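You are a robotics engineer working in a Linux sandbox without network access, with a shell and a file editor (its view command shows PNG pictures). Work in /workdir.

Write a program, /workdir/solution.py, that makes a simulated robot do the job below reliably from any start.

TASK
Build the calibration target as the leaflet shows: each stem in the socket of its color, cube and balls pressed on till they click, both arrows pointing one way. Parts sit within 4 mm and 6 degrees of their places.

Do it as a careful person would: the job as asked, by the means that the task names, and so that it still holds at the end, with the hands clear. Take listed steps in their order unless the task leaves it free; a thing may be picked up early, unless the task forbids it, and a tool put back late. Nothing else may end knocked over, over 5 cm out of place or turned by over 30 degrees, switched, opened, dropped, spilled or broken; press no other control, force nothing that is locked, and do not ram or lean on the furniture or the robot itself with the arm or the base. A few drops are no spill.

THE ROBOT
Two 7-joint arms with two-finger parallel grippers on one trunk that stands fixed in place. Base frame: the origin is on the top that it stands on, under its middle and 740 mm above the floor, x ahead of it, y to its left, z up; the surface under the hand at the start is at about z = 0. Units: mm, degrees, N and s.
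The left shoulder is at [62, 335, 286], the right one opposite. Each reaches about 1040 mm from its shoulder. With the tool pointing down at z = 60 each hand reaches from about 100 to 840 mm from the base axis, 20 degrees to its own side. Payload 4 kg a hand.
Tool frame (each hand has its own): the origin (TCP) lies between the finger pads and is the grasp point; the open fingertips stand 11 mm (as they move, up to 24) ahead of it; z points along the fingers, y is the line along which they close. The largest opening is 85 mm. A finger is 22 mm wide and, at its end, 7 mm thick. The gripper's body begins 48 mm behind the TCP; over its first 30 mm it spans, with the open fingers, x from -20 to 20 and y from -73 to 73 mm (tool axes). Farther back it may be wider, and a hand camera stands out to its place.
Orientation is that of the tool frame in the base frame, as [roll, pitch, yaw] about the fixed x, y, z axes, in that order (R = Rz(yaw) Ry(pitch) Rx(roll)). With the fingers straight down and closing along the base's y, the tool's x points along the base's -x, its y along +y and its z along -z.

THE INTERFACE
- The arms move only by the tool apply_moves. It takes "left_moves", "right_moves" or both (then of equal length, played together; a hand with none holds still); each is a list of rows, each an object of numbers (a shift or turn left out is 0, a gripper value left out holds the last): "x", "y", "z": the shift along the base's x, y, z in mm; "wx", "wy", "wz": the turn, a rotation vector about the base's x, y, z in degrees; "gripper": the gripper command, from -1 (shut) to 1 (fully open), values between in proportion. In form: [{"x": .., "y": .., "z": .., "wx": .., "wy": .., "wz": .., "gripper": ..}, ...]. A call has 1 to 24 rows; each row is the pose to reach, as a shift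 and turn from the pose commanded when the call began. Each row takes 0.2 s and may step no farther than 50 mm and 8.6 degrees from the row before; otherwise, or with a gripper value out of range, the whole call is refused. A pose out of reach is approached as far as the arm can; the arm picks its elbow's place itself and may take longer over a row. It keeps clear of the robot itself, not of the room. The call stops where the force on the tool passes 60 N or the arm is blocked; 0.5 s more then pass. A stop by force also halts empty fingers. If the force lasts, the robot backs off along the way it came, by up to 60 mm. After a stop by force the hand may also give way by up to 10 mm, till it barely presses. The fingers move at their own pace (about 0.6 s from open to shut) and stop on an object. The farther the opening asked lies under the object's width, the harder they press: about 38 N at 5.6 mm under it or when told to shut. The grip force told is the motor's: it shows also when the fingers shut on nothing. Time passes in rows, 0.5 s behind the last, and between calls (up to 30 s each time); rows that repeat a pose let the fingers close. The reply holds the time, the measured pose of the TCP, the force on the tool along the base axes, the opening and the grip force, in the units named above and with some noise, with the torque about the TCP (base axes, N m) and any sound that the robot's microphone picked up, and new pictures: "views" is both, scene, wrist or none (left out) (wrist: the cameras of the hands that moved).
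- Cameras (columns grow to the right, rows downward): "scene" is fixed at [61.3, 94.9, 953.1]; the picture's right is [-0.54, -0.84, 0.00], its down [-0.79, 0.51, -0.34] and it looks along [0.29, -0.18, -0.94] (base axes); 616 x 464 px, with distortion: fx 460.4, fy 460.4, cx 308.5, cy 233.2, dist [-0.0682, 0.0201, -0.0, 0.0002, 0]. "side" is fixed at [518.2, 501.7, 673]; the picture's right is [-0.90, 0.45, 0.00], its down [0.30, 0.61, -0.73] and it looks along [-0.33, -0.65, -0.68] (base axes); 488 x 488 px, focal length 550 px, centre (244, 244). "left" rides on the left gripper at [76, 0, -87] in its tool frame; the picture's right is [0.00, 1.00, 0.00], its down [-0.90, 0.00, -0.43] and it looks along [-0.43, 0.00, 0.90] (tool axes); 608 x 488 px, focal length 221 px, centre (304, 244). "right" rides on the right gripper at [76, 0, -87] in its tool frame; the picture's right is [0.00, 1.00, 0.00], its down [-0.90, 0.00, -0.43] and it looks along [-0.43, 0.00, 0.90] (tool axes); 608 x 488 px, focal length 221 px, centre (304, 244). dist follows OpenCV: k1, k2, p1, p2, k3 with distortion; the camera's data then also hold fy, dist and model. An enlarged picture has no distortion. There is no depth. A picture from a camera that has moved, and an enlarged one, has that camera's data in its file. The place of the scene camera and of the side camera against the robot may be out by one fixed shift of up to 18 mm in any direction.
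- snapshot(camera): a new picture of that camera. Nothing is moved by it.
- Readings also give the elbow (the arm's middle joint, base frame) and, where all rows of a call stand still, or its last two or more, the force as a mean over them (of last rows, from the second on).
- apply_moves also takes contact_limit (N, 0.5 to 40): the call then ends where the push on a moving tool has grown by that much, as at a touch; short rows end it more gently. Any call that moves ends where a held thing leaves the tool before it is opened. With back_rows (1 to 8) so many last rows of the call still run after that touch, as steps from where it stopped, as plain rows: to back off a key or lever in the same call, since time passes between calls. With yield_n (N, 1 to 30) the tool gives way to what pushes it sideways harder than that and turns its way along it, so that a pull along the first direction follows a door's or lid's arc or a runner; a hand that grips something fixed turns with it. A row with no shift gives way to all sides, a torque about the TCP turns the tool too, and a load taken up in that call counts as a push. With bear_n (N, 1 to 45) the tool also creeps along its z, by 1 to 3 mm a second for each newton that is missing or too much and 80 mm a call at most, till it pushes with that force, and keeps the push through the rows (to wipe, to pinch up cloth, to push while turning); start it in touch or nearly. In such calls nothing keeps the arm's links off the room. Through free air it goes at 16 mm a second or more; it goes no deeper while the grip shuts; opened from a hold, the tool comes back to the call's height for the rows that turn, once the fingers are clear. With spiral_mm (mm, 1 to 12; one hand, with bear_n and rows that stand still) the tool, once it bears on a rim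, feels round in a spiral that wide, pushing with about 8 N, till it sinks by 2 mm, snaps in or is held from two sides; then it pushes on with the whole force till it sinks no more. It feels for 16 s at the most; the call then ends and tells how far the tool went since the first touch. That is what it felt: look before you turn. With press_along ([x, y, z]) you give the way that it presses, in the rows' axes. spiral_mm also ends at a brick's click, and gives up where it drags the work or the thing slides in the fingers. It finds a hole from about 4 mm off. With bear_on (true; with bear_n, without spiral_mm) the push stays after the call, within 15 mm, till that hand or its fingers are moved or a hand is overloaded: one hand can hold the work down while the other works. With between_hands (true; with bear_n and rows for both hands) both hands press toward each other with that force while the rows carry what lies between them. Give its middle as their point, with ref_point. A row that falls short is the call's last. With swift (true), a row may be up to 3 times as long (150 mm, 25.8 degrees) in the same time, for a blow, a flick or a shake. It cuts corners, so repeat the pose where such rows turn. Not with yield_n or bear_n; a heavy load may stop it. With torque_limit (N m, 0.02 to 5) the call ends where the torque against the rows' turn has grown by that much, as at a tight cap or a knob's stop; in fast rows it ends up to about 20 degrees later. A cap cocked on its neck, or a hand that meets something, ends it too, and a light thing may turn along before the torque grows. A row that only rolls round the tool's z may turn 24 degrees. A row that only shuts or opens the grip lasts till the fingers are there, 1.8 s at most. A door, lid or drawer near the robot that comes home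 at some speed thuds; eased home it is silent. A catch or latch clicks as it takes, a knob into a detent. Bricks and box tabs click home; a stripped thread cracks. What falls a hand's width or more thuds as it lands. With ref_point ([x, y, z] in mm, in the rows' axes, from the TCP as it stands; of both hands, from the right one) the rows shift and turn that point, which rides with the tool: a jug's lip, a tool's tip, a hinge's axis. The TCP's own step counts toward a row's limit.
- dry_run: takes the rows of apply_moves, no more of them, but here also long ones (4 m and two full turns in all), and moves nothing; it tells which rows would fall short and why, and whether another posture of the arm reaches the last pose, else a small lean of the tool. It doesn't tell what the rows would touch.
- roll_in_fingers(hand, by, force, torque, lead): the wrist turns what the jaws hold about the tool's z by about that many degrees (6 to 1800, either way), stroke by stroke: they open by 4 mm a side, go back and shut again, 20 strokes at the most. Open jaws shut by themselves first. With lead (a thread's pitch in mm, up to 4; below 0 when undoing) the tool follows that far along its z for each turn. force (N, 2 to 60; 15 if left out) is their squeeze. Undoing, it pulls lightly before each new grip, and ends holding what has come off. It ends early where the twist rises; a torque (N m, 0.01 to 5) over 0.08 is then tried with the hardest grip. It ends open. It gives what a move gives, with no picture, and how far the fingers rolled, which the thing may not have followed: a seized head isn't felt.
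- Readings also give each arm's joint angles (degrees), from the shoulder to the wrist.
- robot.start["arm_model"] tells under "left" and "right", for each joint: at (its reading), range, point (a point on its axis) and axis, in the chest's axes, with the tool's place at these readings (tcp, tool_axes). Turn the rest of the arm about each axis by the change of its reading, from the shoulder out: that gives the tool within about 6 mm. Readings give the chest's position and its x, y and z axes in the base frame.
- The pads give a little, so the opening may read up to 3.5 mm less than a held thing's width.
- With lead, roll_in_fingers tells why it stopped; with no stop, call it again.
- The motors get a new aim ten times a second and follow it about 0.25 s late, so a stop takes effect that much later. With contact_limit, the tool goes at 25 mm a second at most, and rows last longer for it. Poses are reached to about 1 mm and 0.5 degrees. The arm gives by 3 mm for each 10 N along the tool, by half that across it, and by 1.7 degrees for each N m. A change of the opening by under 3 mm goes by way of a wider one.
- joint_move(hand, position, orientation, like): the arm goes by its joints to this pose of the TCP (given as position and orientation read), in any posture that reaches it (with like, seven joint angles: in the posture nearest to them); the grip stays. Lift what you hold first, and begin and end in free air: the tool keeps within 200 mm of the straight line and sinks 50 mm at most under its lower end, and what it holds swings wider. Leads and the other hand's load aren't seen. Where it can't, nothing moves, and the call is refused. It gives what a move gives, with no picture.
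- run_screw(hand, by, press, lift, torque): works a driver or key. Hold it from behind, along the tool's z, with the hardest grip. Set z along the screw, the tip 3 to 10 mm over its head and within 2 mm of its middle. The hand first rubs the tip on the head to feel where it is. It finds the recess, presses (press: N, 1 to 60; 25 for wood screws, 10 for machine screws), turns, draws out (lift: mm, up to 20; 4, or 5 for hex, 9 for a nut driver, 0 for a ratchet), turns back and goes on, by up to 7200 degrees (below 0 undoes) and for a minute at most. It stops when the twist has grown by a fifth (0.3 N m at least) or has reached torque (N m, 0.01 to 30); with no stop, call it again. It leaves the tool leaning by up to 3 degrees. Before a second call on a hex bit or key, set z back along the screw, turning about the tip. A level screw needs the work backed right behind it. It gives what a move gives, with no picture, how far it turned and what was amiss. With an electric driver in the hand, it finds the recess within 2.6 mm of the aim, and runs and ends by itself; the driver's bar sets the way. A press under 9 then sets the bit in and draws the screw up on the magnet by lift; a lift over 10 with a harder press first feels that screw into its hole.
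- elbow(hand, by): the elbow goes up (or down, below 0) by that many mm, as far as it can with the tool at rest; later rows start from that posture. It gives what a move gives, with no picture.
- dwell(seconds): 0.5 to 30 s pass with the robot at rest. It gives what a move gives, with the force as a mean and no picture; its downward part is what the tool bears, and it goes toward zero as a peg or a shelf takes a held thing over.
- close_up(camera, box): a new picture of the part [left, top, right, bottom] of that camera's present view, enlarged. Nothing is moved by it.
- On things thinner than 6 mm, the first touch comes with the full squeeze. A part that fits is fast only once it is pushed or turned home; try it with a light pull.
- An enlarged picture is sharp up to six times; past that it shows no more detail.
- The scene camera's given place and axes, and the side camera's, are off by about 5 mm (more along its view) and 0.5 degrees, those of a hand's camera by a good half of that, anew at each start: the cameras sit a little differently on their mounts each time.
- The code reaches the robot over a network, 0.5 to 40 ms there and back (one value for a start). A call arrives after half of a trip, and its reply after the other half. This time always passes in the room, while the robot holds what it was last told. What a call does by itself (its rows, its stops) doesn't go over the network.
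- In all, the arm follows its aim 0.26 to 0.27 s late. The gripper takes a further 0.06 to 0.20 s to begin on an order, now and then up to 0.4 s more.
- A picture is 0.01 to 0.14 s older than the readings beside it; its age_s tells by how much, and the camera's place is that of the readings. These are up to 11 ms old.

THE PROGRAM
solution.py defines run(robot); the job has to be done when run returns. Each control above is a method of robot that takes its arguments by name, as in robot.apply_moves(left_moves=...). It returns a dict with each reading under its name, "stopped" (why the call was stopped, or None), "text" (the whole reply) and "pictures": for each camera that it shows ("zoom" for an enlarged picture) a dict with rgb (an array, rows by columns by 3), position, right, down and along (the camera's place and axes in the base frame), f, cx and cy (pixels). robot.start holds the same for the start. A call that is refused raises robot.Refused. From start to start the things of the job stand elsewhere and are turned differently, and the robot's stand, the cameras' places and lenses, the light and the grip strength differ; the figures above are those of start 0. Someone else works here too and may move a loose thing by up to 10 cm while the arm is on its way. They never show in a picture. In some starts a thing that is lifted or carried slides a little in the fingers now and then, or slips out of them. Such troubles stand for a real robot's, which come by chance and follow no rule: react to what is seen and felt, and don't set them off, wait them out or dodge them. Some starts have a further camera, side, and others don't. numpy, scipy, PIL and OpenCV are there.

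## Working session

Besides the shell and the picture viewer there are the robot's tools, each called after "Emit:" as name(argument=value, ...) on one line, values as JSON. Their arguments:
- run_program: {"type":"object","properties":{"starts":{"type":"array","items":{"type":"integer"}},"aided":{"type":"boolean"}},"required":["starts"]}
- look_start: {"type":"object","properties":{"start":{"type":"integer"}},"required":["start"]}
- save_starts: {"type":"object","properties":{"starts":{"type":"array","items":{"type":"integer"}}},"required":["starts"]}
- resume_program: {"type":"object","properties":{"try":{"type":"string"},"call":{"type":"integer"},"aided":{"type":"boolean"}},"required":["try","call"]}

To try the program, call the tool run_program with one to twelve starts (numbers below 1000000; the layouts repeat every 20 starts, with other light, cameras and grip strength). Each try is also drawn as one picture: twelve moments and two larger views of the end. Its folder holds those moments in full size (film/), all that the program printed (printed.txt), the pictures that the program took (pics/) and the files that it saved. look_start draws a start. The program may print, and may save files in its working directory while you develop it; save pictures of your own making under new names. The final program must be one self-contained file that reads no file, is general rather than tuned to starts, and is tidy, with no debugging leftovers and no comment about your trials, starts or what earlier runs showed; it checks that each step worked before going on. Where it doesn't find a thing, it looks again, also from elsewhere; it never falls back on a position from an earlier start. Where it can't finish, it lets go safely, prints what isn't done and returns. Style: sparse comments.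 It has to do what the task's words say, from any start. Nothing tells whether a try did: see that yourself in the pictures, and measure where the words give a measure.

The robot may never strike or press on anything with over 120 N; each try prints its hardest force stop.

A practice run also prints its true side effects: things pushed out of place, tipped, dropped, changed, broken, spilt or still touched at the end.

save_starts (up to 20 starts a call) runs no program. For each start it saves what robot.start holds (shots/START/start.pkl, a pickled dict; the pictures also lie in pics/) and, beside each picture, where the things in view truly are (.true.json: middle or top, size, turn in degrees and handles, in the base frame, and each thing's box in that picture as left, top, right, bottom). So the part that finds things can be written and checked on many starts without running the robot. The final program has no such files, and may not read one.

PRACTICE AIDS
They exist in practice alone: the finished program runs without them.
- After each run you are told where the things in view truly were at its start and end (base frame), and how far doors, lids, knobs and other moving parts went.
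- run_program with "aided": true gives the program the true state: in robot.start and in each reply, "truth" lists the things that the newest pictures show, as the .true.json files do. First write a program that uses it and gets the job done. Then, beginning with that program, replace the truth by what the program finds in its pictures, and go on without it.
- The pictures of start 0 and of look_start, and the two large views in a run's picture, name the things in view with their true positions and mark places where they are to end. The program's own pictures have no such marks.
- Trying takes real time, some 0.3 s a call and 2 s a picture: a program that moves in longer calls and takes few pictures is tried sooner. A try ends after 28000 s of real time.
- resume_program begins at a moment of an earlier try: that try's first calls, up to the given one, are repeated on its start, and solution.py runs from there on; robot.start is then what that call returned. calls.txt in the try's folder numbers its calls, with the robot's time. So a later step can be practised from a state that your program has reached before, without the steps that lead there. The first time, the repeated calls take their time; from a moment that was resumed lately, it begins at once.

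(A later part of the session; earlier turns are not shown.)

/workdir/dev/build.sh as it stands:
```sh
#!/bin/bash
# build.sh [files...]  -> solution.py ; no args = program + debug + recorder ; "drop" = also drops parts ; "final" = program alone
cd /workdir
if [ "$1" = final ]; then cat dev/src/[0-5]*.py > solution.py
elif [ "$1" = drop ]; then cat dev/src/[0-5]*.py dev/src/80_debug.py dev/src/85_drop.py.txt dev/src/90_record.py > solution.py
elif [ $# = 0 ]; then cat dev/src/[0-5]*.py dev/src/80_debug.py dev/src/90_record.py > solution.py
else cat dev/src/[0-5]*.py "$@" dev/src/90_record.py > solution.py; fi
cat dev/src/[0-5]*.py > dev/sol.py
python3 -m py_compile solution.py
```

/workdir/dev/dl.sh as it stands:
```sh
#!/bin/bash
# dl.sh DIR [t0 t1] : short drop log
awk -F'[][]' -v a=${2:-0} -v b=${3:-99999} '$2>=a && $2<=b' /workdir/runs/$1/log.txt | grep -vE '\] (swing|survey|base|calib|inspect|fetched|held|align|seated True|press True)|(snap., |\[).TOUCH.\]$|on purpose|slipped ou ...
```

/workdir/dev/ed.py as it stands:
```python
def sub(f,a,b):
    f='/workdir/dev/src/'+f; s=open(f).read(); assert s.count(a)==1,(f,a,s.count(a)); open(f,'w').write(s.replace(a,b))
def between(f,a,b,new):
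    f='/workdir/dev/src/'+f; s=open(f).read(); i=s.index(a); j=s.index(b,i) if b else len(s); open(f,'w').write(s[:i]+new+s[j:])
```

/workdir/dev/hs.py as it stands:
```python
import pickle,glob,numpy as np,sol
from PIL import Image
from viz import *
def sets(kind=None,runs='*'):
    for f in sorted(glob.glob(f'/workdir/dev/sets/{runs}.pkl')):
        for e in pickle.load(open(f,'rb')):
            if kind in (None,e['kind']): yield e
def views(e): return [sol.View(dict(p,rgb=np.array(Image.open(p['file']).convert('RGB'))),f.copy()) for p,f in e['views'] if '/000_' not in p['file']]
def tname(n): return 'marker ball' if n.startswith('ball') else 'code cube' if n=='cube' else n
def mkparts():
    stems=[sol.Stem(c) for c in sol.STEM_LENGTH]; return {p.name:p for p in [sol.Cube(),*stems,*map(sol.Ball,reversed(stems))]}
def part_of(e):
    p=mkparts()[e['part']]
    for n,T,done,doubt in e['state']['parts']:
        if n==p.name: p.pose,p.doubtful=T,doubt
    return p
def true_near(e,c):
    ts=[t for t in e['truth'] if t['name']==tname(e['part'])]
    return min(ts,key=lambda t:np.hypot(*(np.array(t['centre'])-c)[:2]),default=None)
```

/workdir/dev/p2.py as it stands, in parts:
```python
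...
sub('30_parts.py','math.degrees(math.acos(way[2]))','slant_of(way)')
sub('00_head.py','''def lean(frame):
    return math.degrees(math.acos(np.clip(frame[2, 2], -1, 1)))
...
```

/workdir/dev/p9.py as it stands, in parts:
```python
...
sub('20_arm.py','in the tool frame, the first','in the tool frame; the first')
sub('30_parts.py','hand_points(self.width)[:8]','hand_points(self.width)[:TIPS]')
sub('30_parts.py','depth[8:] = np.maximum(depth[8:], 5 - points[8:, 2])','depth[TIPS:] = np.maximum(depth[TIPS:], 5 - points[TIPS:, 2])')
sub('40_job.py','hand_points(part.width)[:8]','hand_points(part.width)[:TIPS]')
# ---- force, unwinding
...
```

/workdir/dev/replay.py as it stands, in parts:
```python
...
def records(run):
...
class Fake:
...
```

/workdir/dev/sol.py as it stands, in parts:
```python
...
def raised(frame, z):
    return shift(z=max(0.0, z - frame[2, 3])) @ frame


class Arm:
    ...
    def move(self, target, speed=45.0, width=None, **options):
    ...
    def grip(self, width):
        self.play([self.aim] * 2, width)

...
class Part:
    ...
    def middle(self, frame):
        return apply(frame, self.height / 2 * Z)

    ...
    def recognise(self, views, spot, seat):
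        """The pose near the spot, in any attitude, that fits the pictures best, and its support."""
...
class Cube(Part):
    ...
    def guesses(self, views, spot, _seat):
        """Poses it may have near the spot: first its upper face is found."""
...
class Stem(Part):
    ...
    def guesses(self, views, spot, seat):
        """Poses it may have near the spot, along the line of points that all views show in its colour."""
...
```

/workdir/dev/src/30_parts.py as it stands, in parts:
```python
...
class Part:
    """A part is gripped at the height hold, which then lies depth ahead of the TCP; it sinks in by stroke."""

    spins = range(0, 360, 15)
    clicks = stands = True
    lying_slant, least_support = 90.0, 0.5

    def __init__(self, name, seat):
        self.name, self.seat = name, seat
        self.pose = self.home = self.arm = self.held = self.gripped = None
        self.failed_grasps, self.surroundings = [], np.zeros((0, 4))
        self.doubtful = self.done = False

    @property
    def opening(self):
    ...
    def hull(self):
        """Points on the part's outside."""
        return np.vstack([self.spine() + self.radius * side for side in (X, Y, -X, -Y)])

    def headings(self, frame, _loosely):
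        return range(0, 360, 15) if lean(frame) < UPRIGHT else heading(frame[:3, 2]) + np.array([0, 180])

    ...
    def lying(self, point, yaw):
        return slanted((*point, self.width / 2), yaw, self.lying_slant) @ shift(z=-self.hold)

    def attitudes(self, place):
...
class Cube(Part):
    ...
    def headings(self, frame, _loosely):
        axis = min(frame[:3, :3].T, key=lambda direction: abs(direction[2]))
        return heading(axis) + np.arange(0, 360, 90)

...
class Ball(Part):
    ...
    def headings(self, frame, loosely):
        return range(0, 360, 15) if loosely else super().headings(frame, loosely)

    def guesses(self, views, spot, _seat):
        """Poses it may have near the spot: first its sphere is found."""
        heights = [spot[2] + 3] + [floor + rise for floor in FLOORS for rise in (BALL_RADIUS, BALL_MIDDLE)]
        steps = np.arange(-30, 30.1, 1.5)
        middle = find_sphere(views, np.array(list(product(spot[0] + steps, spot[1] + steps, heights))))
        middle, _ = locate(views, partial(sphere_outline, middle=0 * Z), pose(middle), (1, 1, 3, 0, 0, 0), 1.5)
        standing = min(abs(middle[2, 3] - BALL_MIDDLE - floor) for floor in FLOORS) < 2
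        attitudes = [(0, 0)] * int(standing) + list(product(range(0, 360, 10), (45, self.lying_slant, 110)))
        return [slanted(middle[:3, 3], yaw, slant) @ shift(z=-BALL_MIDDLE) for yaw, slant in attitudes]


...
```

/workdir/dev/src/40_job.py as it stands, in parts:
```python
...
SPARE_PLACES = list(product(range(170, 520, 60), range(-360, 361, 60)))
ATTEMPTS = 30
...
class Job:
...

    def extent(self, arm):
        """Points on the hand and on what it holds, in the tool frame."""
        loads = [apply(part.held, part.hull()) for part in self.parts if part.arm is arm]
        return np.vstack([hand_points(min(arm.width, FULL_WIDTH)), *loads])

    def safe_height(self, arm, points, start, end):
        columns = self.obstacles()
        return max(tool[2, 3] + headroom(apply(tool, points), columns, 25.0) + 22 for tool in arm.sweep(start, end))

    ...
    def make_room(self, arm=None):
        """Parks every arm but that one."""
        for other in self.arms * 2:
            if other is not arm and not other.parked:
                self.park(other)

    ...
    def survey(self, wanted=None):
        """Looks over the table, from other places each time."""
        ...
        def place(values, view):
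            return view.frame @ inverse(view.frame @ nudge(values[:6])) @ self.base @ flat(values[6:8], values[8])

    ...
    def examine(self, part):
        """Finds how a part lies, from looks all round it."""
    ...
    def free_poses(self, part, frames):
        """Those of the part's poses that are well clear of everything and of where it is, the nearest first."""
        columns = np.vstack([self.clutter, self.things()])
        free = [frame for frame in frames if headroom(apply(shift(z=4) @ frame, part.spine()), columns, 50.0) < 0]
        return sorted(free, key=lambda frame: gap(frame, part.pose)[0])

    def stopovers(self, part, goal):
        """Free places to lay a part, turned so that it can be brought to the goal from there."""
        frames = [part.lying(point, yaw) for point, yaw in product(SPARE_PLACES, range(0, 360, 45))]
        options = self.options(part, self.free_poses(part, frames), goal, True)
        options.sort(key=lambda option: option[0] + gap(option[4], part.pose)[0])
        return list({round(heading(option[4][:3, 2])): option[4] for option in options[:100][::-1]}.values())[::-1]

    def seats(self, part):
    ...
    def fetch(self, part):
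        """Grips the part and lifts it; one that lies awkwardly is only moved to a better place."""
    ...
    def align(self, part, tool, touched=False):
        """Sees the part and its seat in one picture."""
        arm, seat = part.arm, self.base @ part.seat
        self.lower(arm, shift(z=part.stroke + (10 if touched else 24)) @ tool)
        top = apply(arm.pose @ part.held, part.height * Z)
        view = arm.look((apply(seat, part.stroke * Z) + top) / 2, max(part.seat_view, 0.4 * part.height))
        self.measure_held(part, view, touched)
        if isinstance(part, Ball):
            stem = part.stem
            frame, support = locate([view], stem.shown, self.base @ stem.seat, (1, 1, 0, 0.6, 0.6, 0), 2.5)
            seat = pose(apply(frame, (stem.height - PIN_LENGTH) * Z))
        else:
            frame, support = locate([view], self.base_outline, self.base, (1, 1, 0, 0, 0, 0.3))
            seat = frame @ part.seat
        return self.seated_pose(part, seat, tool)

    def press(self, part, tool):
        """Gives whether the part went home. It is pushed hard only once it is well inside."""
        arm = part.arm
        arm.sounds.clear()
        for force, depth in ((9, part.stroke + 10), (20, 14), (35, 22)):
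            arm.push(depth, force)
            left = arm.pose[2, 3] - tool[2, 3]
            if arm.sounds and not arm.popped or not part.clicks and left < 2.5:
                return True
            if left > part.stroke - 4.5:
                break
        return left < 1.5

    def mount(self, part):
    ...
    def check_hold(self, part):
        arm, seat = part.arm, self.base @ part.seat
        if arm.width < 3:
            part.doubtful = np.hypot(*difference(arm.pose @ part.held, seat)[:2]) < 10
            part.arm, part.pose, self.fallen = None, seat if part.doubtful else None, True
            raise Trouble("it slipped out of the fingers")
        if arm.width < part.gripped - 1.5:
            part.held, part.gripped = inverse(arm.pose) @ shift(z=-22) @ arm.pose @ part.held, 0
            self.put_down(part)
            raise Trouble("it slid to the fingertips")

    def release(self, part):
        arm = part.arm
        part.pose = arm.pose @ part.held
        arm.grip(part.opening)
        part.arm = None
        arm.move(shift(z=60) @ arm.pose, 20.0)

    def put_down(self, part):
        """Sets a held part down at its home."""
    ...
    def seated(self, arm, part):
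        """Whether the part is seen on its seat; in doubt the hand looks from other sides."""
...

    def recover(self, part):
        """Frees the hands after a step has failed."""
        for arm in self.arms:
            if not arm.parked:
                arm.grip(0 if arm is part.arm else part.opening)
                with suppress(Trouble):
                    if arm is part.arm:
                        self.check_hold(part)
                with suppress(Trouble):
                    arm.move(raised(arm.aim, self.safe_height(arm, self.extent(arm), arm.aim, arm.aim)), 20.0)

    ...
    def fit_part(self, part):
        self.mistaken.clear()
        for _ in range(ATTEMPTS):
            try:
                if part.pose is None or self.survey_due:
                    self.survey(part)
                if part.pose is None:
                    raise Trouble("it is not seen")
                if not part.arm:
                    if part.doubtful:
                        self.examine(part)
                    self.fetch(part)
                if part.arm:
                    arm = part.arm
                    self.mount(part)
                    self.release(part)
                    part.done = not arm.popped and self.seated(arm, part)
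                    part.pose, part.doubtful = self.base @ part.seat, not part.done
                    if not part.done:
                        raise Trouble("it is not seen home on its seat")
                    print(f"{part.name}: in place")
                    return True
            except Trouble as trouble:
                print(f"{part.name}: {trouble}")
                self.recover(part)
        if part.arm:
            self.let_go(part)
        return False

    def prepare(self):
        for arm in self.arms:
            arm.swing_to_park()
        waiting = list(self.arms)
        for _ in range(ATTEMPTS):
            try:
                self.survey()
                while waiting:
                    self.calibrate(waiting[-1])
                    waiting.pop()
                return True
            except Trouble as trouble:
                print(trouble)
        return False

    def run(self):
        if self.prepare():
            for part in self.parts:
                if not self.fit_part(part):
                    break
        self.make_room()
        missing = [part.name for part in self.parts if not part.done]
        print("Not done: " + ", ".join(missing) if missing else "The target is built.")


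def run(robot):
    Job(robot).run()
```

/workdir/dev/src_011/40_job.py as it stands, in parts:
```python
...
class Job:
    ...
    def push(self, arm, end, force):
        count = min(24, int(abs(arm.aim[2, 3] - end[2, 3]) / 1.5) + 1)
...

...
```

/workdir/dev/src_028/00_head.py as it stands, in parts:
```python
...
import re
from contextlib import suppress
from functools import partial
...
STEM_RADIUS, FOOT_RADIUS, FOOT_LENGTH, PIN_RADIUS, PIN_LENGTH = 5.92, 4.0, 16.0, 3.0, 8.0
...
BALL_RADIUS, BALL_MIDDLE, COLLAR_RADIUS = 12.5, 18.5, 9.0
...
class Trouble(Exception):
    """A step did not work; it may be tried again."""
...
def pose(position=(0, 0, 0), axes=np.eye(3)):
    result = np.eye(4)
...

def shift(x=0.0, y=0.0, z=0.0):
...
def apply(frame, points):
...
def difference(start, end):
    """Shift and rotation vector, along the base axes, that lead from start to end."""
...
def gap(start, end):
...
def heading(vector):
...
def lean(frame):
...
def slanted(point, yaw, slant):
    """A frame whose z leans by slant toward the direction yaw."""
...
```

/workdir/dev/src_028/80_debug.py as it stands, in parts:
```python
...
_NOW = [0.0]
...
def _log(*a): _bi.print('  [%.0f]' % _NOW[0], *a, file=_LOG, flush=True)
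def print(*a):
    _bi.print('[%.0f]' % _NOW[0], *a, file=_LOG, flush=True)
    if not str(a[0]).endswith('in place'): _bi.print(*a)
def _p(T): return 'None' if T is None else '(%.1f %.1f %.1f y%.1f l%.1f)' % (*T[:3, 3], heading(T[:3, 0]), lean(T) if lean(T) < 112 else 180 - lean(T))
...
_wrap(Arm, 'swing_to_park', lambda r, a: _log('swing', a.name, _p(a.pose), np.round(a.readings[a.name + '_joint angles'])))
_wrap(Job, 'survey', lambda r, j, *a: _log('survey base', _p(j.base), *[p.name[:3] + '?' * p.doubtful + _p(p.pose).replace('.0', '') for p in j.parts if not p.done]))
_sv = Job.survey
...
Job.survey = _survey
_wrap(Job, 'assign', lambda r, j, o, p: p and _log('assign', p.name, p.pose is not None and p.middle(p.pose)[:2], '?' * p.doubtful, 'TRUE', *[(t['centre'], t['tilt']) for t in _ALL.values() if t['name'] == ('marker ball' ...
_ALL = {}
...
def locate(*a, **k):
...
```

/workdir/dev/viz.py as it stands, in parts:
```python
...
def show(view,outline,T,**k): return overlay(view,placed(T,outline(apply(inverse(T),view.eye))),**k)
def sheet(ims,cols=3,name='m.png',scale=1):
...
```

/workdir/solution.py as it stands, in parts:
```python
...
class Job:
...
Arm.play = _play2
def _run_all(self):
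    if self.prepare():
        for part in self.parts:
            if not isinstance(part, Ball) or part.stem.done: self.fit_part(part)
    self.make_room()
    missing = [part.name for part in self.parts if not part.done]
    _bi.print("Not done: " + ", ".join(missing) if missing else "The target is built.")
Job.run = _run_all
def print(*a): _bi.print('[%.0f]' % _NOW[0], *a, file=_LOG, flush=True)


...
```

View /workdir/runs/029_start21/film.png

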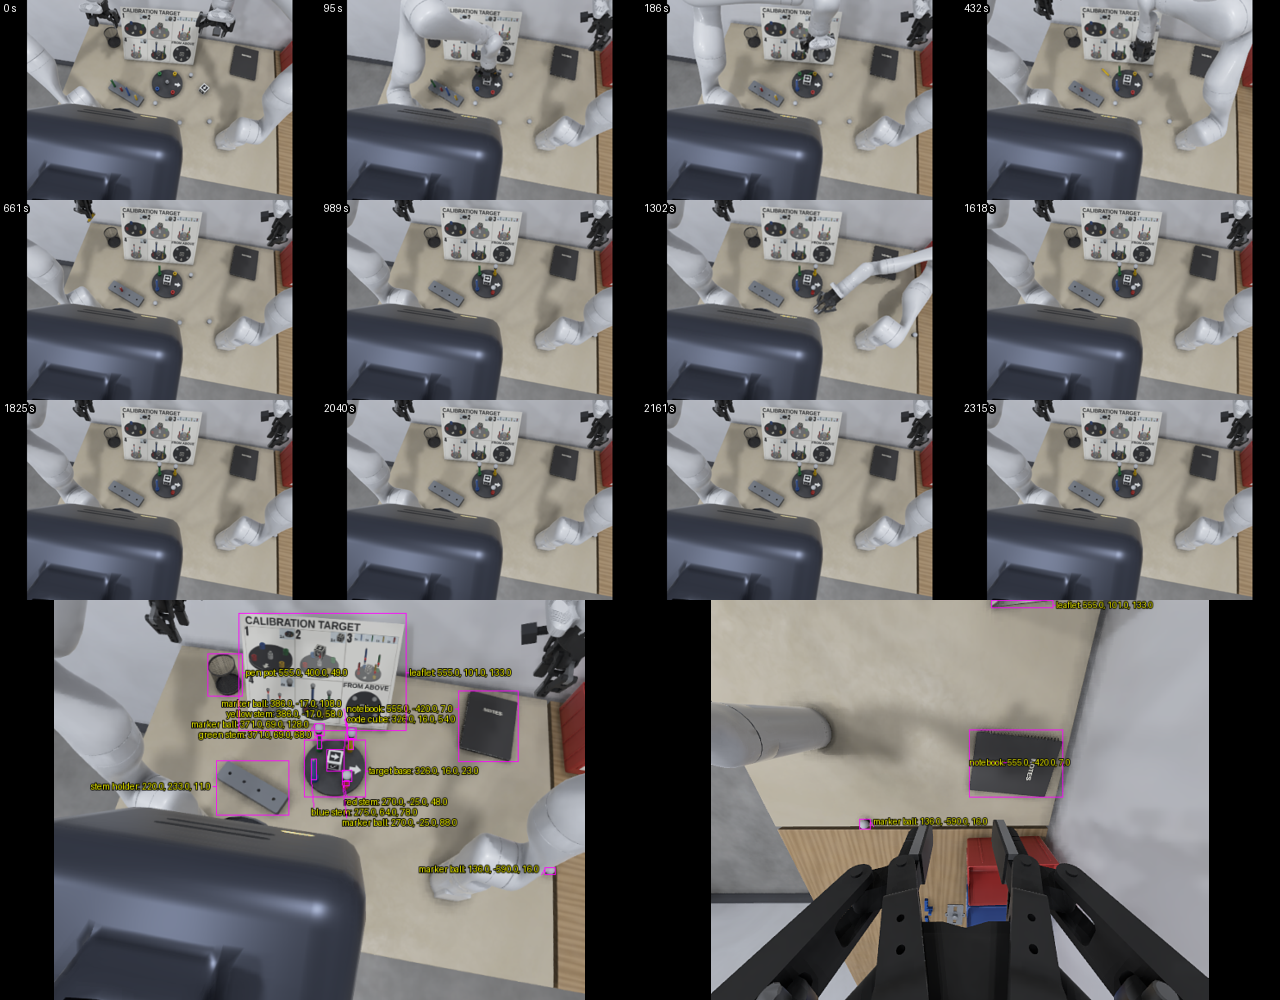

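```bash
cd /workdir/dev; cp -r src src_029; cat ed.py; cat > p10.py <<'EOF'
from ed import *
J='40_job.py'; P='30_parts.py'
sub(J,"""            part.doubtful = np.hypot(*difference(arm.pose @ part.held, seat)[:2]) < 10
""","""            part.doubtful = math.hypot(*difference(arm.pose @ part.held, seat)[:2]) < 10
""")
sub(J,"""            seat = pose(apply(frame, (stem.height - PIN_LENGTH) * Z))
        else:
            frame, support = locate([view], self.base_outline, self.base, (1, 1, 0, 0, 0, 0.3))
            seat = frame @ part.seat
""","""            if support < 0.1:
                self.confirm(arm, stem)
                raise Trouble("its stem is not seen clearly")
            seat = pose(apply(frame, (stem.height - PIN_LENGTH) * Z))
        else:
            seat = locate([view], self.base_outline, self.base, (1, 1, 0, 0, 0, 0.3))[0] @ part.seat
""")
sub(J,"""            arm.push(depth, force)
            left = arm.pose[2, 3] - tool[2, 3]
            if arm.sounds and not arm.popped or not part.clicks and left < 2.5:
                return True
            if left > part.stroke - 4.5:
                break
        return left < 1.5
""","""            touched = arm.push(depth, force)
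            left = arm.pose[2, 3] - tool[2, 3]
            if arm.sounds and not arm.popped or not part.clicks and left < 2.5:
                return True
            if not touched or left > part.stroke - 4.5:
                return False
        return left < 1.5
""")
between(J,"    def recover(self, part):","    def prepare(self):",'''    def confirm(self, arm, part):
        part.done = not arm.popped and self.seated(arm, part)
        part.pose, part.doubtful = self.base @ part.seat, not part.done
        if not part.done:
            raise Trouble(f"the {part.name} is not seen home on its seat")

    def recover(self, part):
        """Frees the hands after a step has failed."""
        for arm in self.arms:
            if not arm.parked:
                arm.grip(0 if self.loads(arm) else part.opening)
                with suppress(Trouble):
                    for load in self.loads(arm):
                        self.check_hold(load)
                with suppress(Trouble):
                    arm.move(raised(arm.aim, self.safe_height(arm, self.extent(arm), arm.aim, arm.aim)), 20.0)

    def let_go(self, part):
        """Frees the hand of a part that cannot be fitted now."""
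        with suppress(Trouble):
            self.put_down(part)
        if part.arm:
            with suppress(Trouble):
                part.arm.push(part.arm.pose[2, 3], 5)
                self.release(part)

    def empty_hands(self, but=None):
        for part in self.parts:
            if part.arm and part is not but:
                self.let_go(part)

    def fit_part(self, part):
        self.empty_hands(part)
        if part.pose is None or self.survey_due:
            self.survey(part)
        if part.pose is None:
            raise Trouble("it is not seen")
        if not part.arm:
            if part.doubtful:
                self.examine(part)
            self.fetch(part)
        if part.arm:
            arm = part.arm
            self.mount(part)
            self.release(part)
            self.confirm(arm, part)
            print(f"{part.name}: in place")
            self.mistaken.clear()
            if not self.missing():
                self.review(arm)

    def review(self, arm):
        """Checks that cube and balls, and so the stems, are still in place."""
        for part in self.parts[::-1]:
            if part.clicks:
                self.confirm(arm, part)

    def missing(self):
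        return [part for part in self.parts if not part.done]

''')
between(J,"    def run(self):","def run(robot):",'''    def build(self):
        attempts = Counter()
        while self.missing() and max(attempts.values(), default=0) < ATTEMPTS:
            part = self.missing()[0]
            attempts[part] += 1
            try:
                self.fit_part(part)
            except (Trouble, self.robot.Refused) as trouble:
                print(f"{part.name}: {trouble}")
                self.recover(part)

    def run(self):
        if self.prepare():
            self.build()
        self.empty_hands()
        self.make_room()
        names = ", ".join(part.name for part in self.missing())
        print(f"Not done: {names}" if names else "The target is built.")


''')
sub(J,"""            except Trouble as trouble:
                print(trouble)""","""            except (Trouble, self.robot.Refused) as trouble:
                print(trouble)""")
sub(J,"""    def extent(self, arm):
        \"\"\"Points on the hand and on what it holds, in the tool frame.\"\"\"
        loads = [apply(part.held, part.hull()) for part in self.parts if part.arm is arm]
""","""    def loads(self, arm):
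        return [part for part in self.parts if part.arm is arm]

    def extent(self, arm):
        \"\"\"Points on the hand and on what it holds, in the tool frame.\"\"\"
        loads = [apply(part.held, part.hull()) for part in self.loads(arm)]
""")
sub(J,"""        frames = [part.lying(point, yaw) for point, yaw in product(SPARE_PLACES, range(0, 360, 45))]
        options = self.options(part, self.free_poses(part, frames), goal, True)
        options.sort(key=lambda option: option[0] + gap(option[4], part.pose)[0])
        return list({round(heading(option[4][:3, 2])): option[4] for option in options[:100][::-1]}.values())[::-1]
""","""        frames = self.free_poses(part, [part.lying(*place) for place in product(SPARE_PLACES, range(0, 360, 45))])
        options = self.options(part, frames, goal, True)
        options.sort(key=lambda option: option[0] + gap(option[4], part.pose)[0])
        best = {}
        for frame in [option[4] for option in options[:100]] or frames:
            best.setdefault(round(heading(frame[:3, 2])) % 360, frame)
        return list(best.values())
""")
sub('00_head.py',"from contextlib import suppress","from collections import Counter\nfrom contextlib import suppress")
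sub(P,"""        attitudes = [(0, 0)] * int(standing) + list(product(range(0, 360, 10), (45, self.lying_slant, 110)))
""","""        attitudes = [(0, 0 if standing else 180), *product(range(0, 360, 10), (45, self.lying_slant, 110, 145))]
""")
sub(P,"""        return range(0, 360, 15) if loosely else super().headings(frame, loosely)
""","""        return range(0, 360, 15) if loosely else super().headings(frame, loosely)

    def lying(self, point, yaw):
        \"\"\"One that stands on its head is only tipped so far that it topples.\"\"\"
        slant = max(self.lying_slant, lean(self.pose) - 45)
        return slanted((*point, BALL_RADIUS), yaw, slant) @ shift(z=-BALL_MIDDLE)
""")
sub(P,"""        return slanted((*point, self.width / 2), yaw, self.lying_slant) @ shift(z=-self.hold)
""","""        return slanted((*point, self.width / 2), yaw, 90) @ shift(z=-self.hold)
""")
sub(P,"    lying_slant, least_support = 90.0, 0.5\n","    least_support = 0.5\n")
sub('80_debug.py',"'?' * p.doubtful + _p","'?' * int(p.doubtful) + _p")
sub('80_debug.py',"'?' * p.doubtful, 'TRUE'","'?' * int(p.doubtful), 'TRUE'")
EOF
python3 p10.py; python3 - <<'EOF'
import re
s=open('/workdir/dev/src/85_drop.py.txt').read()
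a=s.index('def _run_all'); b=s.index('def print(*a)')
s=s[:a]+s[b:]
s=s.replace("def print(*a): _bi.print('[%.0f]' % _NOW[0], *a, file=_LOG, flush=True)","def print(*a):\n    _bi.print('[%.0f]' % _NOW[0], *a, file=_LOG, flush=True)\n    if str(a[0]).startswith(('Not done', 'The target')): _bi.print(*a)")
open('/workdir/dev/src/85_drop.py.txt','w').write(s)
EOF
./build.sh; grep -n -E ' (37[4-7]|40[2-5])\.' ../runs/029_start24/calls.txt; cat harvest.py | head -40
```

```text
def sub(f,a,b):
    f='/workdir/dev/src/'+f; s=open(f).read(); assert s.count(a)==1,(f,a,s.count(a)); open(f,'w').write(s.replace(a,b))
def between(f,a,b,new):
    f='/workdir/dev/src/'+f; s=open(f).read(); i=s.index(a); j=s.index(b,i) if b else len(s); open(f,'w').write(s[:i]+new+s[j:])
317:317 374.9 s apply_moves
318:318 376.5 s apply_moves
319:319 376.5 s close_up
320:320 377.6 s dry_run
321:321 377.7 s dry_run
344:344 402.5 s apply_moves
345:345 404.0 s apply_moves
346:346 404.1 s dry_run
347:347 404.1 s snapshot
348:348 405.3 s apply_moves
349:349 405.3 s close_up
"""harvest.py DIR : replays a run and pickles its surveys / examines / inspects with the truth to dev/sets/DIR.pkl"""
import sys,os,pickle,copy,types,io,contextlib,numpy as np,cv2
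from replay import *
cv2.setNumThreads(1)
name=sys.argv[1]; d,recs=records('/workdir/runs/'+name)
os.makedirs('/tmp/h_'+name,exist_ok=True); os.chdir('/tmp/h_'+name)
text=open(d+'/solution.py').read().split('import pickle as _pk')[0]
m=types.ModuleType('m'); exec(compile(text,'solution','exec'),m.__dict__)
R=Fake(recs,1e9); VIEWS=[]; vi=m.View.__init__; OUT=[]
def init(s,pic,*a,**k):
    vi(s,pic,*a,**k); s.pic={k:v for k,v in pic.items() if k!='rgb'}; VIEWS.append(s)
    for k in range(max(0,len(VIEWS)-30),len(VIEWS)-20): VIEWS[k]=None
m.View.__init__=init
def pack(vs): return [(v.pic,v.frame.copy()) for v in vs if v]
def truth(a,b):
    out={}
    for n,k,r in recs[a:b+1]:
        if isinstance(r,dict):
            for t in r.get('truth',[]): out[(t['name'],tuple(np.round(np.array(t['centre'])/6)))]=t
    return list(out.values())
def state(j): return dict(base=j.base,parts=[(p.name,None if p.pose is None else p.pose.copy(),p.done,p.doubtful) for p in j.parts],clutter=j.clutter.copy(),body=j.body.copy(),table=j.table,mistaken=list(j.mistaken),mounts=[a.mount for a in j.arms])
def hook(kind,get):
    f=getattr(m.Job,kind)
    def g(j,*a):
        n,i,st,t=len(VIEWS),R.i,state(j),R.time; ok=False
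        try: r=f(j,*a); ok=True; return r
        finally:
            part=get(a); vs=VIEWS[n:]
            OUT.append(dict(kind=kind,t=t,call=i,run=name,part=part and part.name,state=st,after=state(j),ok=ok,views=pack(vs),truth=truth(i+1,R.i)))
    setattr(m.Job,kind,g)
hook('survey',lambda a:a[0] if a else None); hook('examine',lambda a:a[0]); hook('inspect',lambda a:a[1])
with contextlib.redirect_stdout(io.StringIO()):
    try: m.Job(R).run()
    except End: pass
os.makedirs('/workdir/dev/sets',exist_ok=True); pickle.dump(OUT,open(f'/workdir/dev/sets/{name}.pkl','wb')); print(name,len(OUT),R.time)
```

```bash
cd /workdir/dev; cat > mkresume.py <<'EOF'
"""mkresume.py DIR CALL : solution.py = current program + debug, set up to go on from that call of that try"""
import sys,os,pickle,types,io,contextlib,zlib,base64,subprocess,numpy as np,cv2
from replay import *
name,call=sys.argv[1],int(sys.argv[2]); cache=f'/tmp/res_{name}_{call}.txt'
if not os.path.exists(cache):
    d,recs=records('/workdir/runs/'+name); os.makedirs('/tmp/h_'+name,exist_ok=True); os.chdir('/tmp/h_'+name)
    text=open(d+'/solution.py').read().split('import pickle as _pk')[0]
    m=types.ModuleType('m'); exec(compile(text,'solution','exec'),m.__dict__)
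    R=Fake(recs[:call+1],1e9); job=m.Job(R)
    with contextlib.redirect_stdout(io.StringIO()):
        try: job.run()
        except End: pass
    print('time',R.time,[(p.name,p.done,bool(p.arm)) for p in job.parts])
    st=dict(job={k:getattr(job,k) for k in ('base','scene_frame','clutter','body','mistaken','survey_due','fallen')},
            maps={k:getattr(job,k).astype(np.float16) for k in ('table','once_bare')},
            arms=[{k:getattr(a,k) for k in ('mount','balance','park','aim')} for a in job.arms],
            parts=[dict({k:getattr(p,k) for k in ('pose','home','held','gripped','done','doubtful')},arm=p.arm and p.arm.name) for p in job.parts],
            model=recs[0][2]['arm_model'])
    open(cache,'w').write(base64.b64encode(zlib.compress(pickle.dumps(st))).decode())
subprocess.run(['/workdir/dev/build.sh']+sys.argv[3:])
open('/workdir/solution.py','a').write('''
import zlib as _zl, base64 as _b6
_ST = _pk.loads(_zl.decompress(_b6.b64decode(%r)))
def _run(robot):
    start = dict(robot.dwell(seconds=0.5)); start['arm_model'] = _ST['model']
    start['pictures'] = {c: robot.snapshot(camera=c)['pictures'][c] for c in ('scene', 'left', 'right')}
    robot.start = start; job = Job(robot); job.__dict__.update(_ST['job'])
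    job.__dict__.update({k: v.astype(np.float32) for k, v in _ST['maps'].items()})
    for a, s in zip(job.arms, _ST['arms']): a.__dict__.update(s)
    for p, s in zip(job.parts, _ST['parts']): p.__dict__.update(s); p.arm = next((a for a in job.arms if a.name == s['arm']), None)
    job.prepare = lambda: True
    job.run()
''' % open(cache).read())
EOF
time python3 mkresume.py 029_start24 319; ls -la ../solution.py
```

```text
time 376.5 [('cube', True, False), ('blue stem', True, False), ('green stem', True, False), ('yellow stem', True, False), ('red stem', True, False), ('ball on the red stem', True, False), ('ball on the yellow stem', True, False), ('ball on the green stem', False, False), ('ball on the blue stem', False, False)]
-rw-r--r-- 1 agent agent 240724 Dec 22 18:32 ../solution.py
real	0m27.377s
user	0m27.410s
sys	0m0.228s
```

Emit:
resume_program(try="029_start24", call=319, aided=true)

```text
start 24: the program ran to its end; ended at 1491 s after 875 calls; force stops 1, the hardest at 60 N; side effects: none; picture: runs/030_start24/film.png
truly, at the start (base frame, mm): target base middle [223.0, -65.0, 23.0], turned -82.0 degrees; green stem middle [181.0, 240.0, 58.0], turned -60.0 degrees; red stem middle [206.0, 197.0, 38.0], turned -60.0 degrees; blue stem middle [231.0, 154.0, 68.0], turned -60.0 degrees; yellow stem middle [256.0, 110.0, 48.0], turned -60.0 degrees; marker ball middle [14.0, -127.0, 16.0], turned -32.0 degrees; marker ball middle [82.0, 7.0, 16.0], turned 57.0 degrees; marker ball middle [328.0, -281.0, 16.0], turned -91.0 degrees; marker ball middle [273.0, -202.0, 16.0], turned 44.0 degrees; code cube middle [194.0, -276.0, 20.0], turned 100.0 degrees; leaflet middle [450.0, -6.0, 133.0], turned -89.0 degrees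; pen pot middle [455.0, 350.0, 49.0], turned -90.0 degrees; stem holder middle [219.0, 175.0, 11.0], turned -60.0 degrees; notebook middle [455.0, -470.0, 7.0], turned -96.0 degrees
truly, at the end (base frame, mm): target base middle [223.0, -65.0, 23.0], turned -82.0 degrees; green stem middle [282.0, -104.0, 68.0], turned -61.0 degrees; red stem middle [176.0, -16.0, 48.0], turned -52.0 degrees; blue stem middle [264.0, -9.0, 78.0], turned -67.0 degrees; yellow stem middle [198.0, -129.0, 58.0], turned -67.0 degrees; marker ball middle [176.0, -16.0, 88.0], turned -38.0 degrees; marker ball middle [282.0, -104.0, 128.0], turned 125.0 degrees; marker ball middle [198.0, -129.0, 108.0], turned -67.0 degrees; marker ball middle [415.0, -250.0, 16.0], turned 79.0 degrees; code cube middle [223.0, -65.0, 54.0], turned -82.0 degrees; pen pot middle [455.0, 350.0, 49.0], turned -90.0 degrees; notebook middle [455.0, -470.0, 7.0], turned -96.0 degrees
ball on the blue stem: it is not seen standing where it was expected
ball on the blue stem: it is not where it was expected
ball on the blue stem: it is not where it was expected
ball on the blue stem: it is not seen standing where it was expected
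ball on the blue stem: it is not where it was expected
ball on the blue stem: it is not where it was expected
ball on the blue stem: it is not where it was expected
ball on the blue stem: it is not seen standing where it was expected
ball on the blue stem: it is not where it was expected
ball on the blue stem: it is not seen standing where it was expected
ball on the blue stem: it is not where it was expected
ball on the blue stem: it is not where it was expected
ball on the blue stem: it is not where it was expected
ball on the blue stem: it is not where it was expected
ball on the blue stem: it is not where it was expected
ball on the blue stem: it is not seen standing where it was expected
ball on the blue stem: it is not where it was expected
ball on the blue stem: it is not where it was expected
ball on the blue stem: it is not where it was expected
ball on the blue stem: it is not where it was expected
ball on the blue stem: it is not where it was expected
ball on the blue stem: it is not where it was expected
ball on the blue stem: it is not where it was expected
ball on the blue stem: it is not where it was expected
ball on the blue stem: it is not where it was expected
ball on the blue stem: it is not seen standing where it was expected
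ball on the blue stem: it is not where it was expected
ball on the blue stem: it is not where it was expected
ball on the blue stem: it is not where it was expected
ball on the blue stem: it is not where it was expected
Not done: ball on the blue stem
real seconds 675
```

```bash
cd /workdir/dev; W=200 ./dl.sh 030_start24 | head -30; cat t25.py; cat t14.py | head -40; cat viz.py
```

```text
 [0] plan ball-green right (80 5 28 y15 l22) goal (281 -102 112 y-66 l0)
 [383] plan ball-green right (84 7 28 y15 l22) goal (281 -102 112 y68 l0)
 [409] plan ball-blue right (412 -250 27 y-90 l0) goal (263 -8 132 y173 l0)
[419] ball-blue: it is not seen standing where it was expected
[437] ball-blue: it is not where it was expected
 [455] assign ball-blue [157 -75. ] ? TRUE ([415, -250, 16], 180)
[477] ball-blue: it is not where it was expected
 [499] assign ball-blue [250. 77] TRUE ([415, -250, 16], 180)
 [499] plan ball-blue right (250 77 27 y75 l0) goal (263 -8 132 y-21 l0)
[506] ball-blue: it is not seen standing where it was expected
[526] ball-blue: it is not where it was expected
 [550] assign ball-blue [10. 52] ? TRUE ([415, -250, 16], 180)
[567] ball-blue: it is not where it was expected
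 [592] assign ball-blue [247 12] ? TRUE ([415, -250, 16], 180)
[610] ball-blue: it is not where it was expected
 [634] assign ball-blue [ 412 -247] TRUE ([415, -250, 16], 180)
 [634] plan ball-blue right (413 -249 28 y-75 l12) goal (263 -8 132 y128 l0)
[640] ball-blue: it is not seen standing where it was expected
[657] ball-blue: it is not where it was expected
 [674] assign ball-blue [147 250. ] TRUE ([415, -250, 16], 180)
 [674] plan ball-blue right (147 250 27 y0 l0) goal (263 -8 132 y8 l0)
[682] ball-blue: it is not seen standing where it was expected
[694] ball-blue: it is not where it was expected
 [715] assign ball-blue [157 -75. ] ? TRUE ([415, -250, 16], 180)
[737] ball-blue: it is not where it was expected
 [760] assign ball-blue [-250. 97] ? TRUE ([415, -250, 16], 180)
[781] ball-blue: it is not where it was expected
 [824] assign ball-blue [ 52 -280. ] ? TRUE ([415, -250, 16], 180)
[842] ball-blue: it is not where it was expected
 [849] left (177 -289 301 y-21 l9) F [-0 -0 -0] w 43 ['left hand out of reach, approached as far as the arm can: row 5 (row 5: joint 6 at its end (1 is at the should']
# draw examine sets: t25.py RUN t t ...
from hs import *
import sys
ims=[]
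for a in sys.argv[1:]:
    run,t=a.split(':')
    e=min(sets('examine',run),key=lambda e:abs(e['t']-float(t)))
    p=part_of(e); spot=p.middle(p.pose); vs=views(e)
    for v in vs: v.balance=1.0
    T,s=p.recognise(vs,spot,e['state']['base']@p.seat); print(e['t'],spot,p.middle(T),lean(T),s,true_near(e,spot)['centre'])
    ims+=[show(v,p.outline,T) for v in vs]
sheet(ims,3,scale=.8)
from hs import *
import sys,time
want=[int(a) for a in sys.argv[1:]]; ims=[]
for k,e in enumerate(sets('examine')):
    if k in want or not want:
        p=part_of(e); spot=p.middle(p.pose); t=true_near(e,spot); vs=[v for v in views(e) if v.focal[0]>230]; t0=time.time()
        if not vs: print(k,'no views',spot.round()); continue
        T,s=p.recognise(vs,spot,e['state']['base']@p.seat)
        t2=true_near(e,p.middle(T)); near=t is not None and np.hypot(*(t['centre']-spot)[:2])<40
        if near or s>0.4: print(k,p.name[:6],'TRUE' if near else 'none','sup %.2f'%s,t2 and ((p.middle(T)-t2['centre']).round(),round(lean(T)),t2['tilt']),'%.1fs'%(time.time()-t0))
        for v in vs*bool(want):
            im=show(v,p.outline,T); c=p.middle(T)
            u=v.project(c); r=int(v.scale(c)*(p.height/2+12)); 
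            im=cv2.getRectSubPix(im,(2*r,2*r),(float(u[0]),float(u[1]))); ims.append(cv2.resize(im,(300,300)))
if ims: sheet(ims,6)
import sys,pickle,os
from sol import *
from PIL import Image
np.set_printoptions(precision=2,suppress=True,linewidth=200)
def overlay(view,rows,out=None,col=(255,0,255),s=1):
    im=cv2.resize(view.rgb,None,fx=s,fy=s,interpolation=cv2.INTER_CUBIC) if out is None else out
    im=im.copy()
    for u in view.project(rows[:,:3]):
        if np.abs(u).max()<5000: cv2.circle(im,tuple(np.round(((u+.5)*s-.5)*8).astype(int)),8,col,-1,cv2.LINE_AA,3)
    return im
def show(view,outline,T,**k): return overlay(view,placed(T,outline(apply(inverse(T),view.eye))),**k)
def sheet(ims,cols=3,name='m.png',scale=1):
    if scale!=1: ims=[cv2.resize(i,None,fx=scale,fy=scale,interpolation=cv2.INTER_AREA) for i in ims]
    w=max(i.shape[1] for i in ims);h=max(i.shape[0] for i in ims)
    W=np.zeros((h*((len(ims)+cols-1)//cols),w*cols,3),np.uint8)
    for k,i in enumerate(ims): W[k//cols*h:k//cols*h+i.shape[0],k%cols*w:k%cols*w+i.shape[1]]=i
    Image.fromarray(W).save('/workdir/dev/'+name)
def oldview(f,m):
    d=pickle.load(open(f,'rb'));c=d['pic'];tool=pose(d['pose'][d['cam']][0],View.given_frame(c)[:3,:3]@CAMERA_AXES.T)
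    v=View(c,tool@shift(76.3+m[0],m[1],-86.7+m[2])@turn(*m[3:])@pose(axes=CAMERA_AXES)); v.tool=tool; return v
def kept(f):
    d=pickle.load(open(f,'rb')); return View(d,d['frame'])
```

```bash
cd /workdir/dev; cat > t29.py <<'EOF'
# t29.py DIR t0 t1 : sheet of the pictures taken in that time span
from viz import *
from replay import records
d,recs=records('/workdir/runs/'+sys.argv[1]); t=0; ims=[]
for n,k,r in recs:
    if isinstance(r,dict):
        t=r.get('time',t)
        if float(sys.argv[2])<=t<=float(sys.argv[3]):
            for c,p in r.get('pictures',{}).items():
                if len(sys.argv)<5 or c in sys.argv[4:]: print(t,p['file']); ims.append(np.array(Image.open(p['file']).convert('RGB')))
sheet(ims,3,scale=.75)
EOF
ls ../runs/030_start24/pics | head -5;  python3 t29.py 030_start24 415 437 zoom
```

```text
1001_scene.json
1001_scene.png
1005_left.json
1005_left.png
1010_right.json
419.3 /workdir/runs/030_start24/pics/400_zoom.png
425.6 /workdir/runs/030_start24/pics/408_zoom.png
430.3 /workdir/runs/030_start24/pics/413_zoom.png
436.8 /workdir/runs/030_start24/pics/419_zoom.png
```

View /workdir/dev/m.png

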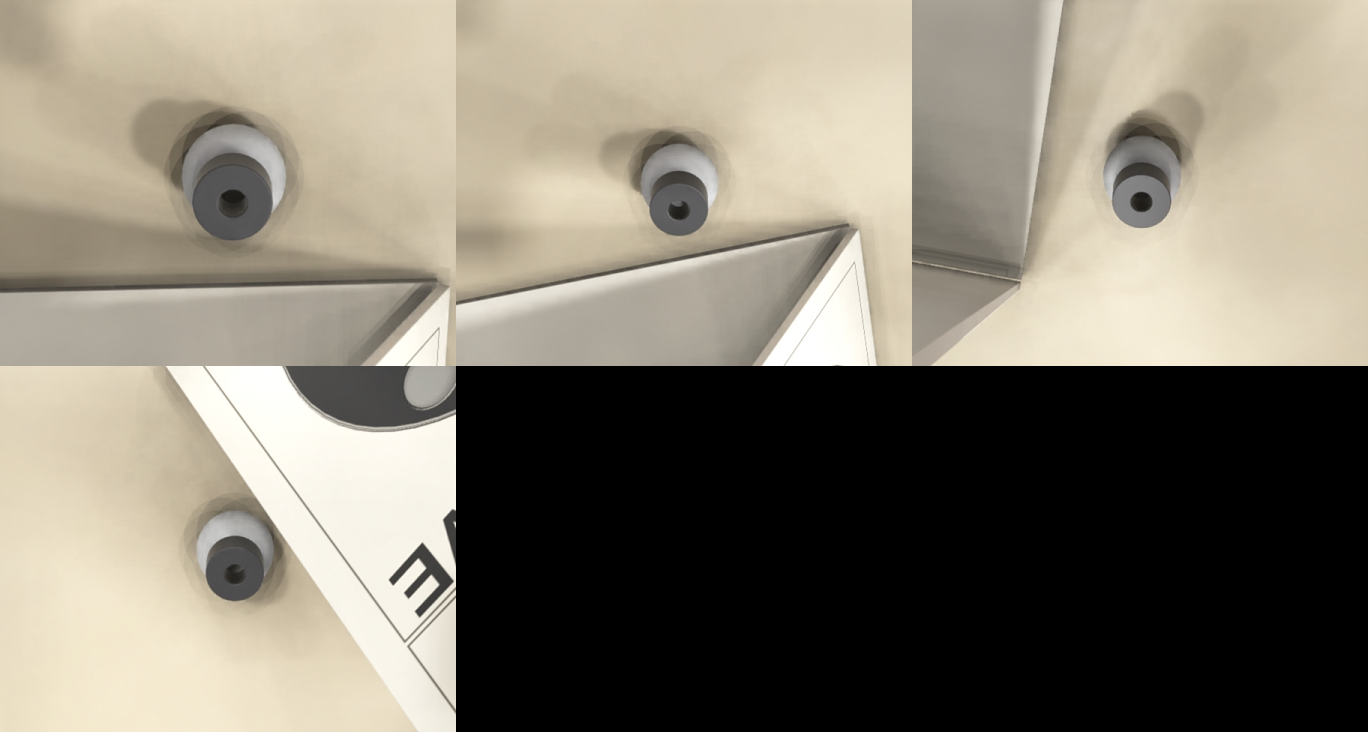

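```bash
cd /workdir/dev; sed -i 's/R=Fake(recs,1e9)/R=Fake(recs,float(sys.argv[2]) if len(sys.argv)>2 else 1e9)/' harvest.py; python3 harvest.py 029_start24 620; cat > t30.py <<'EOF'
from hs import *
e=min(sets('examine','029_start24'),key=lambda e:abs(e['t']-488))
p=part_of(e); spot=p.middle(p.pose); vs=[v for v in views(e) if v.focal[0]>230]
g=p.guesses(vs,spot,None); print(spot,apply(g[0],BALL_MIDDLE*Z),lean(g[0]))
T,s=p.recognise(vs,spot,e['state']['base']@p.seat); print(p.middle(T),lean(T),s)
T2=slanted((415,-250,12.5),0,180)@shift(z=-BALL_MIDDLE); T2,s2=locate(vs,p.outline,T2,(2,2,2,4,4,4),2.0); print(p.middle(T2),lean(T2),s2)
sheet([show(v,p.outline,t) for t in (T,T2) for v in vs],3,scale=.7)
EOF
python3 t30.py
```

```text
029_start24 24 620.2
[ 412.5 -247.5   15.5] [ 414.07 -249.16   17.21] 0.0
[ 415.28 -250.4    15.48] 39.681373359717576 0.42105263157894735
[ 414.71 -249.57   16.03] 179.53270130454285 0.6960352422907489
```

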